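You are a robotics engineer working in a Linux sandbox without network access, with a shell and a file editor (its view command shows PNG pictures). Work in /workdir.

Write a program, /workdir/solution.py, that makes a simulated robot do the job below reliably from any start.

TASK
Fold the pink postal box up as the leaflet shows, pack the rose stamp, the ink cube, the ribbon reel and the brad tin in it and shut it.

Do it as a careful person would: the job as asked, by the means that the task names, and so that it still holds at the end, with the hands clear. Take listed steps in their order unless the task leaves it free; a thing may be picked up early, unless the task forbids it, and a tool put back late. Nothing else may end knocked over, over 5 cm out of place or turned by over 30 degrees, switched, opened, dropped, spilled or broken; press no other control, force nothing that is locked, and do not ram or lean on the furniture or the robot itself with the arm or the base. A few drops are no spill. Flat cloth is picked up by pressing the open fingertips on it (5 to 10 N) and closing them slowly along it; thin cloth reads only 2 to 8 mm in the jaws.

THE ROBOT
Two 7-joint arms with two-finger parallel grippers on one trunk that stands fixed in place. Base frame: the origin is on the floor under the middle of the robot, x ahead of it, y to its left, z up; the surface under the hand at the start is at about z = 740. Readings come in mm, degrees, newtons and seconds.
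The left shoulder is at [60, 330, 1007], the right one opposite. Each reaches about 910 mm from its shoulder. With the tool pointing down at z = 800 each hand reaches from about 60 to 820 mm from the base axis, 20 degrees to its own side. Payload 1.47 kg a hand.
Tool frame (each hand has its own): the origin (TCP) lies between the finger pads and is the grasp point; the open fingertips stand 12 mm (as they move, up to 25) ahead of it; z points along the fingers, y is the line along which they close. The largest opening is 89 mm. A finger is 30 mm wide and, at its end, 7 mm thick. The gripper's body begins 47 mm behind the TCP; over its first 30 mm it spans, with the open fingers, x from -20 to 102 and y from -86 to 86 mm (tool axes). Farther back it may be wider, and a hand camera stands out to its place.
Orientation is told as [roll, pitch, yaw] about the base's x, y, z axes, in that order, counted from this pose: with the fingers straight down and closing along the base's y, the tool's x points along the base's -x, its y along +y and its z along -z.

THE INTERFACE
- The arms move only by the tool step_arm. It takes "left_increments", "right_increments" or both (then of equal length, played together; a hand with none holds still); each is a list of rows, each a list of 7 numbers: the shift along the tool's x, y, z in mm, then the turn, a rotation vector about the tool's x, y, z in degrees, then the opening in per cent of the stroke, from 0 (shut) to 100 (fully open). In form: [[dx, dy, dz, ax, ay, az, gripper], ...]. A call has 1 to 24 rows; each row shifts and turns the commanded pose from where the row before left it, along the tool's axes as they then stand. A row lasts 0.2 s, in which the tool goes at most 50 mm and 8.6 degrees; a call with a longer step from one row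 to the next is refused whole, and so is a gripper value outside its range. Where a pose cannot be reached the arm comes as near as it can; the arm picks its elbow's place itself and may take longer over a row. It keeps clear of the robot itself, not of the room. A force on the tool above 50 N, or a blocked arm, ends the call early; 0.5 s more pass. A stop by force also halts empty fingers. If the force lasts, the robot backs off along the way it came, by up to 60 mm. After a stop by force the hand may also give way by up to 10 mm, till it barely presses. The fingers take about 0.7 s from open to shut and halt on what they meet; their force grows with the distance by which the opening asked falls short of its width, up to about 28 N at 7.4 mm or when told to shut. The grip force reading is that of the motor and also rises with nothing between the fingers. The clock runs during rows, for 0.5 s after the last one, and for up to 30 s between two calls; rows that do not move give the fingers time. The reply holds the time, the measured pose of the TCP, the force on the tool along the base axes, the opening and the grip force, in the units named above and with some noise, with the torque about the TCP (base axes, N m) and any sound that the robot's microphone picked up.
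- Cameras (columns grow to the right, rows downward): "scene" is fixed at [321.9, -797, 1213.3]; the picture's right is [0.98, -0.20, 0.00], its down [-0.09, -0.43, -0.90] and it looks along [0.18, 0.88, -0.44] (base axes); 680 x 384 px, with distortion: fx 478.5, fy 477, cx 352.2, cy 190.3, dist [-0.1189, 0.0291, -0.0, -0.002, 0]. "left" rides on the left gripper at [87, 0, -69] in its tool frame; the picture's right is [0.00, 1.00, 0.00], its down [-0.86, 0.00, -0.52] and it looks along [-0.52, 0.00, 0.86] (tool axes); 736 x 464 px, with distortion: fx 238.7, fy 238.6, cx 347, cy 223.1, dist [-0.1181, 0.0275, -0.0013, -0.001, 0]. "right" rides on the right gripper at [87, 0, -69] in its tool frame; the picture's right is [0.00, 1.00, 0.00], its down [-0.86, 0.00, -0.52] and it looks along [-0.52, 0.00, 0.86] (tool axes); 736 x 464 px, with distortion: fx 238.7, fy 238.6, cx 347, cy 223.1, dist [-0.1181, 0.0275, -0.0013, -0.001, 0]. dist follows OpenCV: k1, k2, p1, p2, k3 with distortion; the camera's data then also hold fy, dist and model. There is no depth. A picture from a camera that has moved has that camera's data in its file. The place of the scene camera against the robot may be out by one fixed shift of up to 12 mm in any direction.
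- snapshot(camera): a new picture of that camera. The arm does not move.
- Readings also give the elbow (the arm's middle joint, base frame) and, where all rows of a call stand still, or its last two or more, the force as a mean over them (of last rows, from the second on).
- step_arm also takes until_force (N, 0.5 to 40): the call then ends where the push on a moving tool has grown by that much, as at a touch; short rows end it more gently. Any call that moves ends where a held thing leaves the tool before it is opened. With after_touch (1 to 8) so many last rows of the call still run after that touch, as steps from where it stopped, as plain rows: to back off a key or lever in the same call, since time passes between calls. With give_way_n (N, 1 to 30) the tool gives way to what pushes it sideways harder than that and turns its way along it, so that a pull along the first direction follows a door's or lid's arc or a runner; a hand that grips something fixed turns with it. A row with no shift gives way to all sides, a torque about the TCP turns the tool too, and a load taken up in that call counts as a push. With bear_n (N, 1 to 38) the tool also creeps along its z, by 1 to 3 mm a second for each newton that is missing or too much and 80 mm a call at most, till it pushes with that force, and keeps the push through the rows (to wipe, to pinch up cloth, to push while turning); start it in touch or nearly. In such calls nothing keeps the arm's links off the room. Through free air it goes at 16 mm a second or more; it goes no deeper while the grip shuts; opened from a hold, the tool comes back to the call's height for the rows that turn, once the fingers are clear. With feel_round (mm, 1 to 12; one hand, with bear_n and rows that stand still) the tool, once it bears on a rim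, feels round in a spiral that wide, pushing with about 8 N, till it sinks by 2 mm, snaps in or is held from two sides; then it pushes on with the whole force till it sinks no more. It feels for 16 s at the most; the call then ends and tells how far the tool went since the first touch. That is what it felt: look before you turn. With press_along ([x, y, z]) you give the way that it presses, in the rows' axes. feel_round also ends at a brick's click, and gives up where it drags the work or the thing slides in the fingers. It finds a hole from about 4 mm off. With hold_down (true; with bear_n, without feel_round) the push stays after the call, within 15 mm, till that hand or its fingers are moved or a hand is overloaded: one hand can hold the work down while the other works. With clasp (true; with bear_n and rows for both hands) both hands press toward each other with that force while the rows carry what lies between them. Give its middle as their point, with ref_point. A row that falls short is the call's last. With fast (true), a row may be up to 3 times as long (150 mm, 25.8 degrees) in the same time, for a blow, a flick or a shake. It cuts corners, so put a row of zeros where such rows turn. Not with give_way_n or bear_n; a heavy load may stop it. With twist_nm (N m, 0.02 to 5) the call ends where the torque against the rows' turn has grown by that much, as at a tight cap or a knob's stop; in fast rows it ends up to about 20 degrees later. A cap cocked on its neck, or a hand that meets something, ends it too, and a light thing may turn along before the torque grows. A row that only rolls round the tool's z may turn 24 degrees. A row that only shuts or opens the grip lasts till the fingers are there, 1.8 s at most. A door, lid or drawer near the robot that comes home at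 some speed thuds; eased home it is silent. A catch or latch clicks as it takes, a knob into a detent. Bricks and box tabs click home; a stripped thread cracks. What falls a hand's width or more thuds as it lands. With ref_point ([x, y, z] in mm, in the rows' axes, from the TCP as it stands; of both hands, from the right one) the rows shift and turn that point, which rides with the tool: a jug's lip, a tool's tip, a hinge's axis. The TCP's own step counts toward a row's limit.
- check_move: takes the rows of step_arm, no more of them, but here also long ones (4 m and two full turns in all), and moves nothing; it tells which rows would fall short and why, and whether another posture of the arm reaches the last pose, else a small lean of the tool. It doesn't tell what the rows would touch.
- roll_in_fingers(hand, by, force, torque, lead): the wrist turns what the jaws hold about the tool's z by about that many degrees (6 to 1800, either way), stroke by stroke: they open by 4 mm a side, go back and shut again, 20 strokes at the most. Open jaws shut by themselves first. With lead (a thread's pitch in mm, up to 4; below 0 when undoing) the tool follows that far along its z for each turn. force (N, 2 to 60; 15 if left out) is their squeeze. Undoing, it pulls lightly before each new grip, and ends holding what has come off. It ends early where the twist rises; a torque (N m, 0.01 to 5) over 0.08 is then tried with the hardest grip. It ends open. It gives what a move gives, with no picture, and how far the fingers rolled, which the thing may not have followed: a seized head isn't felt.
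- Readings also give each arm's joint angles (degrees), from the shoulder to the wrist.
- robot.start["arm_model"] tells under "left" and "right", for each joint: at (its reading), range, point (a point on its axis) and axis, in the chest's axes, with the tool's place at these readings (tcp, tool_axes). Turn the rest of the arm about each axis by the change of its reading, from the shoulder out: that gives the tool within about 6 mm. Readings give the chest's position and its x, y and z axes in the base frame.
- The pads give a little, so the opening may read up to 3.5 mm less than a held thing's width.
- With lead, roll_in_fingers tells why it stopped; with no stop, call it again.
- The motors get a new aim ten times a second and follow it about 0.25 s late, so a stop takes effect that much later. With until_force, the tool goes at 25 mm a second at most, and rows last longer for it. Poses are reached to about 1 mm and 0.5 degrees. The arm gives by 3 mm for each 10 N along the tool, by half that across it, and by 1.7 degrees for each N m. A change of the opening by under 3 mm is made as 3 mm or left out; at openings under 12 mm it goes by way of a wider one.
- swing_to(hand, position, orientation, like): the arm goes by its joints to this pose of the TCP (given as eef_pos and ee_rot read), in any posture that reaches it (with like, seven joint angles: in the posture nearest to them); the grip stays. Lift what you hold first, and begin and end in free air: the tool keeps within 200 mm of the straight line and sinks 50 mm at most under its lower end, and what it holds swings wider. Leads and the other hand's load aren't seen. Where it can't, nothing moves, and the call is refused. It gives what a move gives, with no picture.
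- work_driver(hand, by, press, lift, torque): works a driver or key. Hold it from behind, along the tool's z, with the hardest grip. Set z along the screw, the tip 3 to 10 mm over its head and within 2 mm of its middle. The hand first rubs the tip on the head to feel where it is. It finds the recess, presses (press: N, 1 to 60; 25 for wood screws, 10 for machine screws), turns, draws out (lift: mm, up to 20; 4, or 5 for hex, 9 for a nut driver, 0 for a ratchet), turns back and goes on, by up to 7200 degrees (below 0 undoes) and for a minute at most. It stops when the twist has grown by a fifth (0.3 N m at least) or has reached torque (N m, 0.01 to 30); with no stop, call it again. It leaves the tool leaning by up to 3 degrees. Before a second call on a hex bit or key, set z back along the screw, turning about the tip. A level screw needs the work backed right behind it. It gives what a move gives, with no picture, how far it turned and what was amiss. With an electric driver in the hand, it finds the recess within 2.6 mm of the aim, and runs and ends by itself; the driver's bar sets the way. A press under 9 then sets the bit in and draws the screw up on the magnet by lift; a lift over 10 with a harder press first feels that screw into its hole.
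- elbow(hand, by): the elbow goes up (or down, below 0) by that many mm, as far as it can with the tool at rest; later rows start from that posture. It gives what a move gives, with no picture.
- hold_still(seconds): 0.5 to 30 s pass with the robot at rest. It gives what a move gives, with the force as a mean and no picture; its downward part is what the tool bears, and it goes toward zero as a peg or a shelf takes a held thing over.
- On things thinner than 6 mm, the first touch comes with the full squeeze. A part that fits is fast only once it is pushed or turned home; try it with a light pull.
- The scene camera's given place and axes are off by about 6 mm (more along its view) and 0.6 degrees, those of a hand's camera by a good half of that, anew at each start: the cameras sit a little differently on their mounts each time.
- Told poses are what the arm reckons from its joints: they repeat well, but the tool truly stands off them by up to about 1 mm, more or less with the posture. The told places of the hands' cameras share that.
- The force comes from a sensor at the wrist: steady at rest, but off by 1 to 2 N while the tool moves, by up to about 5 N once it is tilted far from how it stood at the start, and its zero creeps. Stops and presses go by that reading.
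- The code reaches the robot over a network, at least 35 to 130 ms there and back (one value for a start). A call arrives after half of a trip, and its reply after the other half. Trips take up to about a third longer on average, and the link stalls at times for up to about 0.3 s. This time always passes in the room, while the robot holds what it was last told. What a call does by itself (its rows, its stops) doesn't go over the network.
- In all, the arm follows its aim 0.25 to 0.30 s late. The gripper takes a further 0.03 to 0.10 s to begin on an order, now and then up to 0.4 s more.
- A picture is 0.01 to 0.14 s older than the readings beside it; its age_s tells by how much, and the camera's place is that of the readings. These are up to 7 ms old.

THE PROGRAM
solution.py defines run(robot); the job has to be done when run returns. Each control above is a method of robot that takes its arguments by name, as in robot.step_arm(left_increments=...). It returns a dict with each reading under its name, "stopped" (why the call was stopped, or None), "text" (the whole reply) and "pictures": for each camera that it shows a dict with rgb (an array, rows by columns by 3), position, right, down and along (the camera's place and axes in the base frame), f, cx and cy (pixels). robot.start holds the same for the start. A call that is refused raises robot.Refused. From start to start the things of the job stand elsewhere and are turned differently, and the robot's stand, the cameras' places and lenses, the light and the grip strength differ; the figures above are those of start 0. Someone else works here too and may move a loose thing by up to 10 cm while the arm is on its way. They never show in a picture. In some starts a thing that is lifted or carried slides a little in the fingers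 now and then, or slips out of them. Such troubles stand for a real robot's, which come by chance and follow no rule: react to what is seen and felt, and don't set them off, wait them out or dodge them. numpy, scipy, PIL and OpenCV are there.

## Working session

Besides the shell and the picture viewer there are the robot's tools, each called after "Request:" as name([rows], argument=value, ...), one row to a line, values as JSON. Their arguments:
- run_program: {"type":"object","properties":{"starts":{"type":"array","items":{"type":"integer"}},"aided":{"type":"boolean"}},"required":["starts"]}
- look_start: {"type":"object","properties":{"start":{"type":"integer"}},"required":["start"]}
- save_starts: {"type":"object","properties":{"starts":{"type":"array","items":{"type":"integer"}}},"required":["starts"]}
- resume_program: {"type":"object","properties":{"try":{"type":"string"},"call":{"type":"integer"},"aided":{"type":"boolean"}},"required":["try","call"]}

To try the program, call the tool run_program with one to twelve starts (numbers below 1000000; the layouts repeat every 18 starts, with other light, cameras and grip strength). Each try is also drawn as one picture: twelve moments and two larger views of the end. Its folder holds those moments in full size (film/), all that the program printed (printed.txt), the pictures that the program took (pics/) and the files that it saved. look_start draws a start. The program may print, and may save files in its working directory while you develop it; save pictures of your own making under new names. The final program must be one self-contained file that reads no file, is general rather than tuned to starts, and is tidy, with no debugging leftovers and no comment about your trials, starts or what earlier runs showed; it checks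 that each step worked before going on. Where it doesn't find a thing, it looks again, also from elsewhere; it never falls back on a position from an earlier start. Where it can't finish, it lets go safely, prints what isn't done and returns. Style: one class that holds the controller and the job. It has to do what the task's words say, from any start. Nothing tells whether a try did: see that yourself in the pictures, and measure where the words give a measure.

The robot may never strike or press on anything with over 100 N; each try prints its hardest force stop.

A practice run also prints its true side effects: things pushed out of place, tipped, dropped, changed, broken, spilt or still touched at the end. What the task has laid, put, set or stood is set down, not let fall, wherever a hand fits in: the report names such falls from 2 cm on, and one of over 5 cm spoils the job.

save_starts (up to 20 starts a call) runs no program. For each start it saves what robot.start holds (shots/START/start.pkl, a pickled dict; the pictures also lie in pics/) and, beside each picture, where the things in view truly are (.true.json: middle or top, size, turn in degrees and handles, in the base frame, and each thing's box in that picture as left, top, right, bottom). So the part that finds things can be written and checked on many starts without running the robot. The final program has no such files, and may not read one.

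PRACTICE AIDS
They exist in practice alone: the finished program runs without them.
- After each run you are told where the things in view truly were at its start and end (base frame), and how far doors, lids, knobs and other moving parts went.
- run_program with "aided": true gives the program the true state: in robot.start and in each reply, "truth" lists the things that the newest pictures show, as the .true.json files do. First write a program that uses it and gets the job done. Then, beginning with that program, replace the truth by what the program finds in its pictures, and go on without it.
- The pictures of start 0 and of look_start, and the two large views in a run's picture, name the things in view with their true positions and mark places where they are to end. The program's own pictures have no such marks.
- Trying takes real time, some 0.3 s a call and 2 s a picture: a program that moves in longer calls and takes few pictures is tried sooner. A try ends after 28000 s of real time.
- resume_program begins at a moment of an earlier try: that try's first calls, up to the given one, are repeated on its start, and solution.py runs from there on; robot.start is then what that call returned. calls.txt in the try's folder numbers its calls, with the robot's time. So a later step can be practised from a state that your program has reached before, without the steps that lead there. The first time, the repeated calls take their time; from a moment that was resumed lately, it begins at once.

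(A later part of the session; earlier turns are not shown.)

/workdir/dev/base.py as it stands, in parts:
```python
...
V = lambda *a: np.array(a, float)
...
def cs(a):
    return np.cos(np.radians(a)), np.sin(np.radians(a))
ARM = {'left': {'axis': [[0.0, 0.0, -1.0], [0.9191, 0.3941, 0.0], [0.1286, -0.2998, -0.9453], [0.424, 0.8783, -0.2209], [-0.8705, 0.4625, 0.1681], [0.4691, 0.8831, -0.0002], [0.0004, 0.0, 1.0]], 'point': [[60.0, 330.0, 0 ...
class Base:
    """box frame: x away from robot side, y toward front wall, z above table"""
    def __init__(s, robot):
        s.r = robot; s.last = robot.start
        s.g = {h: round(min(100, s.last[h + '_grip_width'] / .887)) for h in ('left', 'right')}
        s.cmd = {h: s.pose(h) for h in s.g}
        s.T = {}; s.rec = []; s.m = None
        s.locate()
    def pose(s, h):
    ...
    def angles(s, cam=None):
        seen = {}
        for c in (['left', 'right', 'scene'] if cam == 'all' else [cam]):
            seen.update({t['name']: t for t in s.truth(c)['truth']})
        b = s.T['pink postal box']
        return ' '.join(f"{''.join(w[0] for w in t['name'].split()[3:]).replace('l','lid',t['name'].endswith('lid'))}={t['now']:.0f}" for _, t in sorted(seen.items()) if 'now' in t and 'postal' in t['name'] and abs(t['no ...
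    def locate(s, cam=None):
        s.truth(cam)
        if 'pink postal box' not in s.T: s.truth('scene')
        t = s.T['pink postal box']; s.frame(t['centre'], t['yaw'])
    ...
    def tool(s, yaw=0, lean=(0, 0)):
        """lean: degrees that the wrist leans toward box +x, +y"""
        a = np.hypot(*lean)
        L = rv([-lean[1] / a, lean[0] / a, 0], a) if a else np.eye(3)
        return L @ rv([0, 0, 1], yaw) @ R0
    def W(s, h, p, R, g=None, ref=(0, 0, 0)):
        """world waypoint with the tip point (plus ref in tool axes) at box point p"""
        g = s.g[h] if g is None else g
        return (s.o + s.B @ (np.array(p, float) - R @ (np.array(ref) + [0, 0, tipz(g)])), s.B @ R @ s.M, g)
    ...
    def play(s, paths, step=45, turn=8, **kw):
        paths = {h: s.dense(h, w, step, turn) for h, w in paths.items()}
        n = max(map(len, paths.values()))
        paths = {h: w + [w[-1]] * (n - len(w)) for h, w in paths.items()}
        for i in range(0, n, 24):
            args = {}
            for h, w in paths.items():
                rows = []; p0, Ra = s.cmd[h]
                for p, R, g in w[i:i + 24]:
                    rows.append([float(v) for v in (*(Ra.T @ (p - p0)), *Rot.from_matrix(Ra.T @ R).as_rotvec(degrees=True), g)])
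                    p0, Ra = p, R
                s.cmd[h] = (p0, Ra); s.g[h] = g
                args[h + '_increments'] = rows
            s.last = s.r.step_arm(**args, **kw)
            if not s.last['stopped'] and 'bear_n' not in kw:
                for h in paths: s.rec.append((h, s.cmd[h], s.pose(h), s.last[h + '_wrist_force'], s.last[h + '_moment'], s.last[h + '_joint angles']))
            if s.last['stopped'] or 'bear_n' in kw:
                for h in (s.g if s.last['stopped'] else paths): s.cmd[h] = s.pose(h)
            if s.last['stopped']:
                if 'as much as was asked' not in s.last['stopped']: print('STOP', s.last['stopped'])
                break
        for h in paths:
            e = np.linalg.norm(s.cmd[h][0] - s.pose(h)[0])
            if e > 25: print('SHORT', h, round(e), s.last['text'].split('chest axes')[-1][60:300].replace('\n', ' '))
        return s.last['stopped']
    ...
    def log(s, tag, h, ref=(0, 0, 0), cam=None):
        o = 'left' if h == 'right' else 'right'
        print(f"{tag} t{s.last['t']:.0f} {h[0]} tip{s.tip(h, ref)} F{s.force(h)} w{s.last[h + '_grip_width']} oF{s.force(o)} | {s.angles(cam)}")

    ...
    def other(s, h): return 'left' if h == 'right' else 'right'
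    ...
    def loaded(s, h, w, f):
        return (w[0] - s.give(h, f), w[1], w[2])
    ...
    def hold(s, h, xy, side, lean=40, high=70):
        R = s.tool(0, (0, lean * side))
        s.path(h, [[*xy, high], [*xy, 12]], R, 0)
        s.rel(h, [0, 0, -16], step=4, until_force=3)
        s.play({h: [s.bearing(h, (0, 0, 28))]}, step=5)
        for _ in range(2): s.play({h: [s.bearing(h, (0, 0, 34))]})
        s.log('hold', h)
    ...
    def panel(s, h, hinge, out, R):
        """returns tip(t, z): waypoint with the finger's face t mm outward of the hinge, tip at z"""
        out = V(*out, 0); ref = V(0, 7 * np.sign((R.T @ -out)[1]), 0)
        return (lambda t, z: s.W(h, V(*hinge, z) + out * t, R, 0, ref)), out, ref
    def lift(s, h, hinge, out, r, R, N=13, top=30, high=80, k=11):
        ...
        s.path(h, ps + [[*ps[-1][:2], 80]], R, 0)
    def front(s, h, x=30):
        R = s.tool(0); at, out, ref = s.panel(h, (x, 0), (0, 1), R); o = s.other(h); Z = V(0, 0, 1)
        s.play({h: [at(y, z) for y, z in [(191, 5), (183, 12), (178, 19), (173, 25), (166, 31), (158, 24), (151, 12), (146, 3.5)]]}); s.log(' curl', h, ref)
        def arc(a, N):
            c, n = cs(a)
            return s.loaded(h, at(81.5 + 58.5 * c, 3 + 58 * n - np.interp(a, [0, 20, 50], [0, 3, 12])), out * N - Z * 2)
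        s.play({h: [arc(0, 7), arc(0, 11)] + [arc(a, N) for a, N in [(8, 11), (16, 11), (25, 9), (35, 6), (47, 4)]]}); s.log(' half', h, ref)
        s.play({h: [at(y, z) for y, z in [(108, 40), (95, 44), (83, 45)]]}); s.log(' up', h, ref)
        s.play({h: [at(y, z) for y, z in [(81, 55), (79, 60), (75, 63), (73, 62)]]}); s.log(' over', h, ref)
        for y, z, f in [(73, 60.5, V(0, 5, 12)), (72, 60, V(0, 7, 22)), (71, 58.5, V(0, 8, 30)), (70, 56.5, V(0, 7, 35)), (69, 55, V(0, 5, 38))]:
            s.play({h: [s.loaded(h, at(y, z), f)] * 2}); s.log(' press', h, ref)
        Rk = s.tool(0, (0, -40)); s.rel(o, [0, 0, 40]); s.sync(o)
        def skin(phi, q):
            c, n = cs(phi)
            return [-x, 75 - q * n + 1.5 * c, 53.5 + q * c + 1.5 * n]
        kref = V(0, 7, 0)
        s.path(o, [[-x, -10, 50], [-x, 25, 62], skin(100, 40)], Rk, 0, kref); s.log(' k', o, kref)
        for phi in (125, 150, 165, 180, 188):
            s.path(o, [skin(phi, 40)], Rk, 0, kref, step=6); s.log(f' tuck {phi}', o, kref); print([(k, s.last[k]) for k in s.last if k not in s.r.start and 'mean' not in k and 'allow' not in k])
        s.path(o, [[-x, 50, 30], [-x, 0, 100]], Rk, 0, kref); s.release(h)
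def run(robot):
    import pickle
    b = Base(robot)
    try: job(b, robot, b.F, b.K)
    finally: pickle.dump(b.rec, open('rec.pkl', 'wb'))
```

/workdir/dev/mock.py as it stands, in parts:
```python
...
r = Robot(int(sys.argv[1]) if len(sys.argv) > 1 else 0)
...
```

Request:
resume_program(try="029_start0", call=53, aided=true)

```text
start 0: the program ran to its end; ended at 142 s after 23 calls; force stops 1, the hardest at 50 N; side effects: none; picture: runs/030_start0/film.png
truly, at the start (base frame, mm): pink postal box middle [439.0, -4.0, 741.0], turned -164.0 degrees; rose stamp middle [595.0, 272.0, 750.0], turned 115.0 degrees; pink postal box inside top [440.0, -6.0, 743.0], turned -164.0 degrees; ink cube middle [636.0, 68.0, 750.0], turned -111.0 degrees; ribbon reel middle [673.0, -29.0, 750.0], turned 141.0 degrees; brad tin middle [655.0, -295.0, 750.0], turned -135.0 degrees; pink postal box back wall middle [469.0, -107.0, 741.0], turned to -0.0 degrees (shut 90.0, open 0.0); pink postal box right back ear middle [366.0, -137.0, 741.0], turned to 0.0 degrees (shut 90.0, open 0.0); pink postal box lid middle [498.0, -205.0, 741.0], turned to 0.0 degrees (shut 90.0, open 0.0); pink postal box right lid wing middle [406.0, -235.0, 741.0], turned to 0.0 degrees (shut 90.0, open 0.0); pink postal box inner wall middle [393.0, 154.0, 741.0], turned to -0.0 degrees (shut 90.0, open 0.0); pink postal box left back ear middle [572.0, -77.0, 741.0], turned to 0.0 degrees (shut 90.0, open 0.0); pink postal box right side middle [336.0, -34.0, 741.0], turned to -0.0 degrees (shut 90.0, open 0.0); pink postal box wall top middle [401.0, 126.0, 741.0], turned to -0.0 degrees (shut 90.0, open 0.0); pink postal box left front ear middle [511.0,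 129.0, 741.0], turned to -0.0 degrees (shut 90.0, open 0.0); pink postal box left lid wing middle [592.0, -181.0, 741.0], turned to 0.0 degrees (shut 90.0, open 0.0)
truly, at the end (base frame, mm): pink postal box middle [436.0, -42.0, 742.0], turned -170.0 degrees; rose stamp middle [595.0, 272.0, 750.0], turned 115.0 degrees; pink postal box inside top [437.0, -44.0, 743.0], turned -170.0 degrees; ink cube middle [636.0, 68.0, 750.0], turned -111.0 degrees; ribbon reel middle [673.0, -29.0, 750.0], turned 141.0 degrees; brad tin middle [655.0, -295.0, 750.0], turned -135.0 degrees; pink postal box right side middle [352.0, -56.0, 767.0], turned to 80.3 degrees (shut 90.0, open 0.0); pink postal box left front ear middle [478.0, 47.0, 771.0], turned to 85.6 degrees (shut 90.0, open 0.0); pink postal box right front ear middle [364.0, 35.0, 771.0], turned to 69.9 degrees (shut 90.0, open 0.0); pink postal box right back ear middle [393.0, -129.0, 771.0], turned to 88.6 degrees (shut 90.0, open 0.0); pink postal box inner wall middle [409.0, 118.0, 757.0], turned to 22.3 degrees (shut 90.0, open 0.0); pink postal box wall top middle [414.0, 92.0, 745.0], turned to 0.9 degrees (shut 90.0, open 0.0); pink postal box front wall middle [419.0, 64.0, 743.0], turned to 3.5 degrees (shut 90.0, open 0.0); pink postal box left side middle [520.0, -28.0, 767.0], turned to 81.8 degrees (shut 90.0, open 0.0); pink postal box left back ear middle [506.0, -110.0, 771.0], turned to 89.5 degrees (shut 90.0, open 0.0); pink postal box back wall middle [454.0, -148.0, 742.0], turned to -0.0 degrees (shut 90.0, open 0.0)
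truly, parts that move: pink postal box back wall turns from 90 (shut) to 0 (open) degrees: -0 at the start, -1.7 to 0.3 on the way, -0 at the end; pink postal box right back ear turns from 90 (shut) to 0 (open) degrees: 0 at the start, -26.2 to 155.6 on the way, 88.6 at the end; pink postal box lid turns from 90 (shut) to 0 (open) degrees: 0 at the start, -0.3 to 0 on the way, -0.3 at the end; pink postal box right lid wing turns from 90 (shut) to 0 (open) degrees: 0 at the start, 0 to 0 on the way, 0 at the end; pink postal box inner wall turns from 90 (shut) to 0 (open) degrees: -0 at the start, -0 to 52.3 on the way, 22.3 at the end; pink postal box left back ear turns from 90 (shut) to 0 (open) degrees: 0 at the start, -13.1 to 155.1 on the way, 89.5 at the end; pink postal box right side turns from 90 (shut) to 0 (open) degrees: -0 at the start, -0 to 145.7 on the way, 80.3 at the end; pink postal box wall top turns from 90 (shut) to 0 (open) degrees: -0 at the start, -0.5 to 13.4 on the way, 0.9 at the end
0.1 -1.4  3.2] | fw=8 iw=34 lbe=90 lfe=86 ls=82 rbe=89 rfe=87 rs=85 wt=8 box 453,-59,741 -169 t0
 up t124 l tip[29.8 83.7 45.7] F[0.7 4.  2.1] w0.0 oF[-0.8 -1.1  3.7] | fw=6 iw=52 lbe=90 lfe=86 ls=82 rbe=89 rfe=87 rs=85 wt=13 box 456,-78,741 -171 t0
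 over t125 l tip[29.4 73.1 62.2] F[-0.1  0.3  0. ] w0.0 oF[-0.5 -0.9  3.1] | iw=22 lbe=90 lfe=86 ls=82 rbe=89 rfe=87 rs=85 box 456,-79,741 -171 t0
 press t126 l tip[27.2 72.4 57.3] F[-0.4  0.3  0.3] w0.0 oF[-0.4 -0.9  3.7] | iw=22 lbe=90 lfe=86 ls=82 rbe=89 rfe=87 rs=85 box 456,-79,741 -171 t0
 press t127 l tip[26.5 72.7 53.7] F[-0.2  0.2  0.5] w0.0 oF[-0.2 -1.2  3.3] | iw=22 lbe=90 lfe=86 ls=82 rbe=89 rfe=87 rs=85 box 456,-79,741 -171 t0
 press t128 l tip[24.5 72.  49.3] F[-0.2 -0.1  0.4] w0.0 oF[-0.5 -1.   3.7] | iw=22 lbe=90 lfe=86 ls=82 rbe=89 rfe=87 rs=85 box 456,-79,741 -171 t0
 press t129 l tip[23.7 72.6 45.6] F[-0.4 -0.1  0.2] w0.0 oF[-0.6 -0.9  3.4] | iw=22 lbe=90 lfe=86 ls=82 rbe=89 rfe=87 rs=85 box 456,-79,741 -171 t0
 press t130 l tip[23.1 73.9 42.2] F[-0.6 -0.2  0.7] w0.0 oF[-0.2 -1.   3.3] | iw=22 lbe=90 lfe=86 ls=82 rbe=89 rfe=87 rs=85 box 456,-79,741 -171 t0
 k t134 r tip[-29.  36.  53.] F[-1.  -3.  11.3] w0.0 oF[-0.6  0.1  0.6] | bw=-2 fw=1 iw=22 lbe=90 lfe=86 ls=82 rbe=89 rfe=59 rs=92 box 452,-75,743 -170 t1
 tuck 125 t135 r tip[-32.5  48.4  50.9] F[-10.5  -0.5  38.8] w0.0 oF[-0.7  0.1  0.6] | bw=-2 fw=15 iw=22 lbe=90 lfe=86 ls=82 rbe=89 rfe=61 rs=84 wt=1 box 452,-71,763 -171 t15
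[('stops so far', '1, the hardest at 50 N')]
 tuck 150 t136 r tip[-30.2  54.4  19.4] F[ 0.4 -0.4  0. ] w0.0 oF[0. 0. 0.] | fw=4 iw=22 lbe=90 lfe=86 ls=82 rbe=89 rfe=58 rs=80 wt=1 box 446,-54,742 -171 t0
[('stops so far', '1, the hardest at 50 N')]
 tuck 165 t137 r tip[-29.8  62.7  14.7] F[ 0.  -0.3  0.2] w0.0 oF[-0.1  0.  -0.1] | fw=4 iw=22 lbe=90 lfe=86 ls=82 rbe=89 rfe=53 rs=80 wt=1 box 444,-51,742 -171 t0
[('stops so far', '1, the hardest at 50 N')]
 tuck 180 t138 r tip[-29.7  73.7  13.2] F[ 0.  -0.2  0.5] w0.0 oF[-0.1  0.   0. ] | fw=4 iw=22 lbe=90 lfe=86 ls=82 rbe=89 rfe=49 rs=80 wt=1 box 440,-45,742 -171 t0
[('stops so far', '1, the hardest at 50 N')]
 tuck 188 t139 r tip[-29.6  78.9  13.1] F[ 0.6 -0.1  0. ] w0.0 oF[ 0.   0.1 -0.1] | fw=4 iw=22 lbe=90 lfe=86 ls=82 rbe=89 rfe=49 rs=80 wt=1 box 437,-42,742 -171 t0
[('stops so far', '1, the hardest at 50 N')]
END t142 l tip[ 23.   81.6 112.1] F[-0.2  0.5  0.2] w0.0 oF[-0.   0.2  0.5] | fw=4 iw=22 lbe=90 lfe=86 ls=82 rbe=89 rfe=70 rs=80 wt=1 box 436,-42,742 -170 t0
```

```bash
cd /workdir && cut -c1-220 runs/030_start0/printed.txt | head -5; tail -24 runs/030_start0/calls.txt | tr '\n' ';'; cat dev/e.py
```

```text
STOP stopped in row 3 (right hand): the force on the tool passed its limit at 50 N (the readings are from after the stop); the commanded pose is now the measured one
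 curl t120 l tip[ 25.  191.8   6. ] F[-0.2 -0.3  0.6] w0.0 oF[-0.5 -0.5  3. ] | iw=19 lbe=90 lfe=86 ls=82 rbe=89 rfe=87 rs=85 box 440,-6,741 -166 t0
 half t122 l tip[ 30.2 119.9  35.8] F[0.3 3.2 0.8] w0.0 oF[-0.1 -1.4  3.2] | fw=8 iw=34 lbe=90 lfe=86 ls=82 rbe=89 rfe=87 rs=85 wt=8 box 453,-59,741 -169 t0
 up t124 l tip[29.8 83.7 45.7] F[0.7 4.  2.1] w0.0 oF[-0.8 -1.1  3.7] | fw=6 iw=52 lbe=90 lfe=86 ls=82 rbe=89 rfe=87 rs=85 wt=13 box 456,-78,741 -171 t0
 over t125 l tip[29.4 73.1 62.2] F[-0.1  0.3  0. ] w0.0 oF[-0.5 -0.9  3.1] | iw=22 lbe=90 lfe=86 ls=82 rbe=89 rfe=87 rs=85 box 456,-79,741 -171 t0
53 119.1 s step_arm;54 119.2 s snapshot;55 120.2 s step_arm;56 122.5 s step_arm;57 123.7 s step_arm;58 125.1 s step_arm;59 126.1 s step_arm;60 127.1 s step_arm;61 128.1 s step_arm;62 129.1 s step_arm;63 130.1 s step_arm;64 130.9 s step_arm;65 132.7 s step_arm;66 133.9 s step_arm;67 135.1 s step_arm;68 136.3 s step_arm;69 137.3 s step_arm;70 138.3 s step_arm;71 139.1 s step_arm;72 140.3 s step_arm;73 141.5 s step_arm;74 141.6 s snapshot;75 141.6 s snapshot;76 141.7 s snapshot;def job(b, robot, F, K):
    b.locate(F)
    b.front(F)
    b.log('END', F, cam='all')
```

```bash
cd /workdir
python3 - <<'EOF'
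s = open('dev/base.py').read()
s = s.replace("""print('STOP', s.last['stopped'])""", """print('STOP', s.last['stopped']); raise Stop""").replace("class Base:", "class Stop(Exception): pass\nclass Base:")
s = s.replace("    finally: pickle", "    except Stop: b.log('stopped', b.F); b.log('stopped', b.K)\n    finally: pickle")
s = s.replace("Z * 34", "Z * 30").replace("(0, 0, 34)", "(0, 0, 30)").replace("(0, 0, 28)", "(0, 0, 26)")
a = s.index("    def front(s, h, x=30):"); b = s.index("        for y, z, f in [(73, 60.5")
s = s[:a] + '''    def front(s, h, x=20):
        R = s.tool(0); at, out, ref = s.panel(h, (0, 0), (0, 1), R); o = s.other(h); Z = V(0, 0, 1)
        for pts in ([(192, 5), (184, 8), (177, 14), (168, 19)], [(157, 22), (148, 28)], [(139, 37), (129, 45)], [(118, 50), (104, 50), (94, 47), (87.5, 44)]):
            s.play({h: [at(y, z) for y, z in pts]}); s.log(' up', h, ref)
        at, out, ref = s.panel(h, (x, 0), (0, 1), R)
        s.play({h: [at(y, z) for y, z in [(85, 50), (82, 56), (79, 61), (75, 63.5), (73, 62)]]}); s.log(' over', h, ref)
''' + s[b:]
s = s.replace("return [-x, 75 - q", "return [x - 58, 75 - q").replace("[[-x, -10, 50], [-x, 25, 62], skin(100, 40)]", "[[x - 58, -10, 50], [x - 58, 20, 66], skin(100, 40)]").replace("[[-x, 50, 30], [-x, 0, 100]]", "[[x - 58, 50, 30], [x - 58, 0, 100]]")
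open('dev/base.py', 'w').write(s)
EOF
cat > dev/e.py <<'EOF'
def job(b, robot, F, K):
    b.locate(F)
    b.lift(F, (0, 136), (0, 1), 51.5, b.tool(0), N=10, top=76, k=4)
    b.log('FRONT', F); b.locate()
    b.front(F)
    b.log('END', F, cam='all')
EOF
cat dev/base.py dev/e.py > solution.py && python3 dev/mock.py 0
```

```text
mock ok 29 calls 34 s; last: END t34 l tip[ 12.2  87.6 105.4] F[ 7.4  4.1 -6. ] w0.0 oF[-
```

Request:
resume_program(try="029_start0", call=47, aided=true)

```text
start 0: the program ran to its end; ended at 144 s after 29 calls; force stops 0; side effects: none; picture: runs/031_start0/film.png
truly, at the start (base frame, mm): pink postal box middle [439.0, -4.0, 741.0], turned -164.0 degrees; rose stamp middle [595.0, 272.0, 750.0], turned 115.0 degrees; pink postal box inside top [440.0, -6.0, 743.0], turned -164.0 degrees; ink cube middle [636.0, 68.0, 750.0], turned -111.0 degrees; ribbon reel middle [673.0, -29.0, 750.0], turned 141.0 degrees; brad tin middle [655.0, -295.0, 750.0], turned -135.0 degrees; pink postal box back wall middle [469.0, -107.0, 741.0], turned to -0.0 degrees (shut 90.0, open 0.0); pink postal box right back ear middle [366.0, -137.0, 741.0], turned to 0.0 degrees (shut 90.0, open 0.0); pink postal box lid middle [498.0, -205.0, 741.0], turned to 0.0 degrees (shut 90.0, open 0.0); pink postal box right lid wing middle [406.0, -235.0, 741.0], turned to 0.0 degrees (shut 90.0, open 0.0); pink postal box inner wall middle [393.0, 154.0, 741.0], turned to -0.0 degrees (shut 90.0, open 0.0); pink postal box left back ear middle [572.0, -77.0, 741.0], turned to 0.0 degrees (shut 90.0, open 0.0); pink postal box right side middle [336.0, -34.0, 741.0], turned to -0.0 degrees (shut 90.0, open 0.0); pink postal box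 wall top middle [401.0, 126.0, 741.0], turned to -0.0 degrees (shut 90.0, open 0.0); pink postal box left front ear middle [511.0, 129.0, 741.0], turned to -0.0 degrees (shut 90.0, open 0.0); pink postal box left lid wing middle [592.0, -181.0, 741.0], turned to 0.0 degrees (shut 90.0, open 0.0)
truly, at the end (base frame, mm): pink postal box middle [442.0, -24.0, 742.0], turned -165.0 degrees; rose stamp middle [595.0, 272.0, 750.0], turned 115.0 degrees; pink postal box inside top [443.0, -26.0, 743.0], turned -165.0 degrees; ink cube middle [636.0, 68.0, 750.0], turned -111.0 degrees; ribbon reel middle [673.0, -29.0, 750.0], turned 141.0 degrees; brad tin middle [655.0, -295.0, 750.0], turned -135.0 degrees; pink postal box right side middle [361.0, -46.0, 767.0], turned to 84.9 degrees (shut 90.0, open 0.0); pink postal box inner wall middle [408.0, 102.0, 794.0], turned to 61.0 degrees (shut 90.0, open 0.0); pink postal box right back ear middle [409.0, -114.0, 769.0], turned to 89.2 degrees (shut 90.0, open 0.0); pink postal box right front ear middle [369.0, 39.0, 769.0], turned to 87.2 degrees (shut 90.0, open 0.0); pink postal box left front ear middle [475.0, 68.0, 771.0], turned to 86.5 degrees (shut 90.0, open 0.0); pink postal box wall top middle [408.0, 102.0, 767.0], turned to 8.2 degrees (shut 90.0, open 0.0); pink postal box front wall middle [415.0, 77.0, 753.0], turned to 26.9 degrees (shut 90.0, open 0.0); pink postal box left back ear middle [517.0, -85.0, 771.0], turned to 90.0 degrees (shut 90.0, open 0.0); pink postal box left side middle [524.0, -2.0, 767.0], turned to 82.2 degrees (shut 90.0, open 0.0); pink postal box back wall middle [470.0, -127.0, 741.0], turned to -0.0 degrees (shut 90.0, open 0.0)
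truly, parts that move: pink postal box back wall turns from 90 (shut) to 0 (open) degrees: -0 at the start, -0 to 0.3 on the way, -0 at the end; pink postal box right back ear turns from 90 (shut) to 0 (open) degrees: 0 at the start, -26.2 to 155.6 on the way, 89.2 at the end; pink postal box lid turns from 90 (shut) to 0 (open) degrees: 0 at the start, -0.3 to 0 on the way, -0.3 at the end; pink postal box right lid wing turns from 90 (shut) to 0 (open) degrees: 0 at the start, 0 to 0 on the way, 0 at the end; pink postal box inner wall turns from 90 (shut) to 0 (open) degrees: -0 at the start, -0 to 103.8 on the way, 61 at the end; pink postal box left back ear turns from 90 (shut) to 0 (open) degrees: 0 at the start, -13.1 to 155.1 on the way, 90 at the end; pink postal box right side turns from 90 (shut) to 0 (open) degrees: -0 at the start, -0 to 145.7 on the way, 84.9 at the end; pink postal box wall top turns from 90 (shut) to 0 (open) degrees: -0 at the start, -0 to 24.4 on the way, 8.2 at the end
w=5 iw=65 lbe=90 lfe=86 ls=82 rbe=89 rfe=88 rs=85 wt=17 box 438,-5,741 -164 t0
 up t124 l tip[ -0.5 130.3  44.2] F[-1.   4.5  1. ] w0.0 oF[-0.4 -1.7 30. ] | fw=23 iw=70 lbe=90 lfe=86 ls=82 rbe=89 rfe=88 rs=85 wt=19 box 438,-5,741 -164 t0
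 up t125 l tip[ 0.1 87.  53.2] F[-6.5 10.7 26.7] w0.0 oF[-0.1 -1.1 29.4] | fw=61 iw=96 lbe=90 lfe=107 ls=91 rbe=89 rfe=101 rs=90 wt=24 box 438,-5,741 -164 t0
 over t127 l tip[19.8 72.9 62.2] F[-0.6  1.7  2. ] w0.0 oF[-0.7 -1.4 30.3] | fw=52 iw=93 lbe=90 lfe=86 ls=82 rbe=89 rfe=88 rs=85 wt=17 box 438,-5,741 -164 t0
 press t128 l tip[19.9 71.8 59.2] F[0.9 1.8 5.7] w0.0 oF[-0.9 -1.4 30. ] | fw=52 iw=96 lbe=90 lfe=87 ls=82 rbe=89 rfe=88 rs=85 wt=18 box 438,-5,741 -164 t0
 press t129 l tip[19.3 71.  57.2] F[2.2 0.9 8.1] w0.0 oF[-0.4 -1.3 30.2] | fw=52 iw=98 lbe=90 lfe=89 ls=85 rbe=89 rfe=88 rs=85 wt=18 box 438,-5,741 -164 t0
 press t130 l tip[17.6 70.4 53.4] F[2.5 0.1 8.1] w0.0 oF[-0.7 -1.5 30.2] | fw=51 iw=103 lbe=90 lfe=91 ls=90 rbe=89 rfe=89 rs=90 wt=19 box 438,-5,741 -164 t0
 press t131 l tip[17.5 70.4 53.2] F[ 1.6  1.5 16.3] w0.0 oF[-0.4 -1.3 29.9] | fw=51 iw=104 lbe=90 lfe=91 ls=90 rbe=89 rfe=89 rs=90 wt=19 box 438,-5,741 -164 t0
 press t132 l tip[17.5 70.3 53.1] F[ 1.1  3.4 23.6] w0.0 oF[-0.3 -1.3 29.8] | fw=51 iw=104 lbe=90 lfe=91 ls=90 rbe=89 rfe=89 rs=90 wt=19 box 438,-5,741 -164 t0
 k t136 r tip[-38.5  34.1  48.4] F[0.1 0.1 0.1] w0.0 oF[-0.1  2.4 24.1] | fw=52 iw=104 lbe=90 lfe=94 ls=90 rbe=89 rfe=92 rs=90 wt=18 box 438,-6,741 -164 t0
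 tuck 125 t137 r tip[-38.2  39.7  31.5] F[-0.  -0.1  0.1] w0.0 oF[-0.   2.5 24. ] | fw=52 iw=104 lbe=90 lfe=94 ls=90 rbe=89 rfe=92 rs=90 wt=18 box 438,-6,741 -164 t0
[]
 tuck 150 t138 r tip[-38.   51.8  19.7] F[0.1 0.1 0.1] w0.0 oF[-0.1  2.5 24.2] | fw=52 iw=104 lbe=90 lfe=94 ls=90 rbe=89 rfe=92 rs=90 wt=18 box 438,-6,741 -164 t0
[]
 tuck 165 t139 r tip[-38.2  61.7  15.1] F[ 0.1 -0.1  0.1] w0.0 oF[ 0.2  2.3 23.7] | fw=52 iw=104 lbe=90 lfe=94 ls=90 rbe=89 rfe=92 rs=90 wt=18 box 438,-6,741 -164 t0
[]
 tuck 180 t140 r tip[-38.1  72.1  13.2] F[ 0.1 -0.   0.2] w0.0 oF[ 0.1  2.4 23.9] | fw=52 iw=104 lbe=90 lfe=94 ls=90 rbe=89 rfe=92 rs=90 wt=18 box 438,-6,741 -164 t0
[]
 tuck 188 t141 r tip[-38.5  77.6  13.3] F[-0.1 -0.3  0.1] w0.0 oF[-0.   2.8 24.3] | fw=51 iw=104 lbe=90 lfe=93 ls=90 rbe=89 rfe=89 rs=90 wt=18 box 438,-6,741 -164 t0
[]
END t144 l tip[ 16.7  76.5 122.2] F[-0.4 -0.1  0.3] w0.0 oF[ 0.   0.1 -0.3] | fw=27 iw=61 lbe=90 lfe=86 ls=82 rbe=89 rfe=87 rs=85 wt=8 box 442,-24,742 -165 t0
```

```bash
cd /workdir && cut -c1-200 runs/031_start0/printed.txt | head -8; tail -30 runs/031_start0/calls.txt | tr '\n' ';'
```

```text
 edge z-0.3 t51.5 z-0.5 [-1.1  8.5  8.2]
 lift t118 l tip[ -1.4 146.7  48.4] F[-0.9  3.3  2.1] w0.0 oF[-0.5 -3.4 30.1] | fw=3 iw=61 lbe=90 lfe=86 ls=82 rbe=89 rfe=88 rs=85 wt=17 box 438,-5,741 -164 t0
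FRONT t120 l tip[ -0.4 201.3   6.8] F[-0.  -0.1  0.2] w0.0 oF[-1.2 -1.9 31. ] | iw=28 lbe=90 lfe=86 ls=82 rbe=89 rfe=88 rs=85 wt=5 box 438,-5,741 -164 t0
 up t122 l tip[  0.  168.5  19.1] F[-0.5  3.4  2. ] w0.0 oF[-0.9 -1.5 30. ] | iw=51 lbe=90 lfe=86 ls=82 rbe=89 rfe=88 rs=85 wt=13 box 438,-5,741 -164 t0
 up t122 l tip[  0.  148.4  27.9] F[-0.1  2.9  1.9] w0.0 oF[-0.8 -1.6 30.7] | fw=5 iw=65 lbe=90 lfe=86 ls=82 rbe=89 rfe=88 rs=85 wt=17 box 438,-5,741 -164 t0
 up t124 l tip[ -0.5 130.3  44.2] F[-1.   4.5  1. ] w0.0 oF[-0.4 -1.7 30. ] | fw=23 iw=70 lbe=90 lfe=86 ls=82 rbe=89 rfe=88 rs=85 wt=19 box 438,-5,741 -164 t0
 up t125 l tip[ 0.1 87.  53.2] F[-6.5 10.7 26.7] w0.0 oF[-0.1 -1.1 29.4] | fw=61 iw=96 lbe=90 lfe=107 ls=91 rbe=89 rfe=101 rs=90 wt=24 box 438,-5,741 -164 t0
 over t127 l tip[19.8 72.9 62.2] F[-0.6  1.7  2. ] w0.0 oF[-0.7 -1.4 30.3] | fw=52 iw=93 lbe=90 lfe=86 ls=82 rbe=89 rfe=88 rs=85 wt=17 box 438,-5,741 -164 t0
47 111.2 s step_arm;48 111.2 s snapshot;49 113.1 s step_arm;50 114.3 s step_arm;51 115.5 s step_arm;52 118.5 s step_arm;53 120.1 s step_arm;54 121.5 s step_arm;55 122.5 s step_arm;56 123.6 s step_arm;57 125.0 s step_arm;58 126.6 s step_arm;59 127.6 s step_arm;60 128.6 s step_arm;61 129.6 s step_arm;62 130.6 s step_arm;63 131.8 s step_arm;64 132.6 s step_arm;65 133.6 s step_arm;66 135.6 s step_arm;67 136.8 s step_arm;68 138.0 s step_arm;69 139.0 s step_arm;70 140.0 s step_arm;71 140.8 s step_arm;72 142.2 s step_arm;73 143.6 s step_arm;74 143.6 s snapshot;75 143.7 s snapshot;76 143.8 s snapshot;
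```

```bash
cd /workdir
python3 - <<'EOF'
s = open('dev/base.py').read()
s = s.replace("ref = V(0, 7 * np.sign((R.T @ -out)[1]), 0)", "ref = np.round(R.T @ -out) * V(15, 7, 0)")
a = s.index("    def front(s, h, x=20):"); b = s.index("        Rk = s.tool(0, (0, -40))")
s = s[:a] + '''    def front(s, h, x=15):
        R = s.tool(270); at, out, ref = s.panel(h, (x, 0), (0, 1), R); o = s.other(h); Z = V(0, 0, 1)
        s.play({h: [at(y, z) for y, z in [(192, 6), (183, 8), (176, 13), (167, 17), (154, 18), (143, 20)]]}); s.log(' curl', h, ref)
        def arc(a):
            c, n = cs(a); r = np.interp(a, [18, 41, 70], [63, 65, 66])
            return s.loaded(h, at(81.5 + r * c, 1.5 + r * n), (out * n - Z * c) * 3.5)
        for aa in ([25, 33, 42], [55, 68], [81, 94], [106]):
            s.play({h: [arc(a) for a in aa]}); s.log(' up', h, ref)
        for y, z, f in [(62, 60.5, V(0, 5, 12)), (61, 60, V(0, 7, 22)), (60, 58.5, V(0, 8, 30)), (59, 56.5, V(0, 7, 35)), (58, 55, V(0, 5, 38))]:
            s.play({h: [s.loaded(h, at(y, z), f)] * 2}); s.log(' press', h, ref)
''' + s[b:]
s = s.replace("[[x - 58, -10, 50], [x - 58, 20, 66], skin(100, 40)]", "[[x - 58, -10, 45], [x - 58, 15, 60], skin(100, 40)]").replace("x - 58", "x - 55")
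s = s.replace("; print([(k, s.last[k]) for k in s.last if k not in s.r.start and 'mean' not in k and 'allow' not in k])", "; [print(k, s.last[k]) for k in s.last if k not in s.r.start and 'mean' not in k and 'allow' not in k]")
s = s.replace("""if 'now' in t and 'postal' in t['name'] and abs(t['now']) > .6)""", """if 'now' in t and 'postal' in t['name'] and abs(t['now']) > .6 and not any(w in t['name'] for w in s.mute))""").replace("s.T = {};", "s.T = {}; s.mute = [];")
open('dev/base.py', 'w').write(s)
EOF
cat > dev/e.py <<'EOF'
def job(b, robot, F, K):
    b.locate(F); b.mute = ['back ear']
    b.play({F: [b.W(F, [0, 200, 90], b.tool(a), 0) for a in (90, 180, 270)]}, turn=22)
    b.lift(F, (5, 136), (0, 1), 51.5, b.tool(270), N=10, top=76, k=4)
    b.locate()
    b.front(F)
    b.log('END', F, cam='all')
EOF
cat dev/base.py dev/e.py > solution.py && python3 dev/mock.py 0
```

```text
mock ok 29 calls 35 s; last: END t35 l tip[  7.4  84.7 105.4] F[ 7.4  4.1 -6. ] w0.0 oF[-
```

Request:
resume_program(try="029_start0", call=47, aided=true)

```text
start 0: the program crashed; ended at 111 s after 2 calls; force stops 0; side effects: kit box is still touched; picture: runs/032_start0/film.png
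truly, at the start (base frame, mm): pink postal box middle [439.0, -4.0, 741.0], turned -164.0 degrees; rose stamp middle [595.0, 272.0, 750.0], turned 115.0 degrees; pink postal box inside top [440.0, -6.0, 743.0], turned -164.0 degrees; ink cube middle [636.0, 68.0, 750.0], turned -111.0 degrees; ribbon reel middle [673.0, -29.0, 750.0], turned 141.0 degrees; brad tin middle [655.0, -295.0, 750.0], turned -135.0 degrees; pink postal box back wall middle [469.0, -107.0, 741.0], turned to -0.0 degrees (shut 90.0, open 0.0); pink postal box right back ear middle [366.0, -137.0, 741.0], turned to 0.0 degrees (shut 90.0, open 0.0); pink postal box lid middle [498.0, -205.0, 741.0], turned to 0.0 degrees (shut 90.0, open 0.0); pink postal box right lid wing middle [406.0, -235.0, 741.0], turned to 0.0 degrees (shut 90.0, open 0.0); pink postal box inner wall middle [393.0, 154.0, 741.0], turned to -0.0 degrees (shut 90.0, open 0.0); pink postal box left back ear middle [572.0, -77.0, 741.0], turned to 0.0 degrees (shut 90.0, open 0.0); pink postal box right side middle [336.0, -34.0, 741.0], turned to -0.0 degrees (shut 90.0, open 0.0); pink postal box wall top middle [401.0, 126.0, 741.0], turned to -0.0 degrees (shut 90.0, open 0.0); pink postal box left front ear middle [511.0, 129.0, 741.0], turned to -0.0 degrees (shut 90.0, open 0.0); pink postal box left lid wing middle [592.0, -181.0, 741.0], turned to 0.0 degrees (shut 90.0, open 0.0)
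truly, at the end (base frame, mm): pink postal box middle [438.0, -5.0, 741.0], turned -164.0 degrees; rose stamp middle [595.0, 272.0, 750.0], turned 115.0 degrees; pink postal box inside top [438.0, -7.0, 743.0], turned -164.0 degrees; ink cube middle [636.0, 68.0, 750.0], turned -111.0 degrees; ribbon reel middle [673.0, -29.0, 750.0], turned 141.0 degrees; brad tin middle [655.0, -295.0, 750.0], turned -135.0 degrees; pink postal box back wall middle [467.0, -109.0, 742.0], turned to 0.3 degrees (shut 90.0, open 0.0); pink postal box right back ear middle [406.0, -96.0, 769.0], turned to 89.4 degrees (shut 90.0, open 0.0); pink postal box left back ear middle [513.0, -65.0, 771.0], turned to 90.3 degrees (shut 90.0, open 0.0); pink postal box right side middle [357.0, -28.0, 767.0], turned to 84.9 degrees (shut 90.0, open 0.0); pink postal box left side middle [520.0, 18.0, 767.0], turned to 82.2 degrees (shut 90.0, open 0.0); pink postal box inner wall middle [393.0, 153.0, 742.0], turned to -0.0 degrees (shut 90.0, open 0.0); pink postal box wall top middle [401.0, 126.0, 742.0], turned to -0.0 degrees (shut 90.0, open 0.0); pink postal box front wall middle [409.0, 98.0, 742.0], turned to 0.1 degrees (shut 90.0, open 0.0); pink postal box right front ear middle [364.0, 57.0, 770.0], turned to 87.6 degrees (shut 90.0, open 0.0); pink postal box left front ear middle [470.0, 87.0, 771.0], turned to 86.4 degrees (shut 90.0, open 0.0)
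truly, parts that move: pink postal box back wall turns from 90 (shut) to 0 (open) degrees: -0 at the start, -0 to 0.3 on the way, 0.3 at the end; pink postal box right back ear turns from 90 (shut) to 0 (open) degrees: 0 at the start, 0 to 89.4 on the way, 89.4 at the end; pink postal box lid turns from 90 (shut) to 0 (open) degrees: 0 at the start, -0.3 to 0 on the way, -0.3 at the end; pink postal box right lid wing turns from 90 (shut) to 0 (open) degrees: 0 at the start, 0 to 0 on the way, 0 at the end; pink postal box inner wall turns from 90 (shut) to 0 (open) degrees: -0 at the start, -0 to -0 on the way, -0 at the end; pink postal box left back ear turns from 90 (shut) to 0 (open) degrees: 0 at the start, 0 to 90.3 on the way, 90.3 at the end; pink postal box right side turns from 90 (shut) to 0 (open) degrees: -0 at the start, -0 to 84.9 on the way, 84.9 at the end; pink postal box wall top turns from 90 (shut) to 0 (open) degrees: -0 at the start, -0 to -0 on the way, -0 at the end
Traceback (most recent call last):
  File "solution.py", line 207, in run
    try: job(b, robot, b.F, b.K)
         ~~~^^^^^^^^^^^^^^^^^^^^
  File "solution.py", line 212, in job
    b.play({F: [b.W(F, [0, 200, 90], b.tool(a), 0) for a in (90, 180, 270)]}, turn=22)
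    ~~~~~~^^^^^^^^^^^^^^^^^^^^^^^^^^^^^^^^^^^^^^^^^^^^^^^^^^^^^^^^^^^^^^^^^^^^^^^^^^^^
  File "solution.py", line 82, in play
    s.last = s.r.step_arm(**args, **kw)
             ~~~~~~~~~~~~^^^^^^^^^^^^^^
Refused: row 1 steps farther than a row can; nothing moved
```

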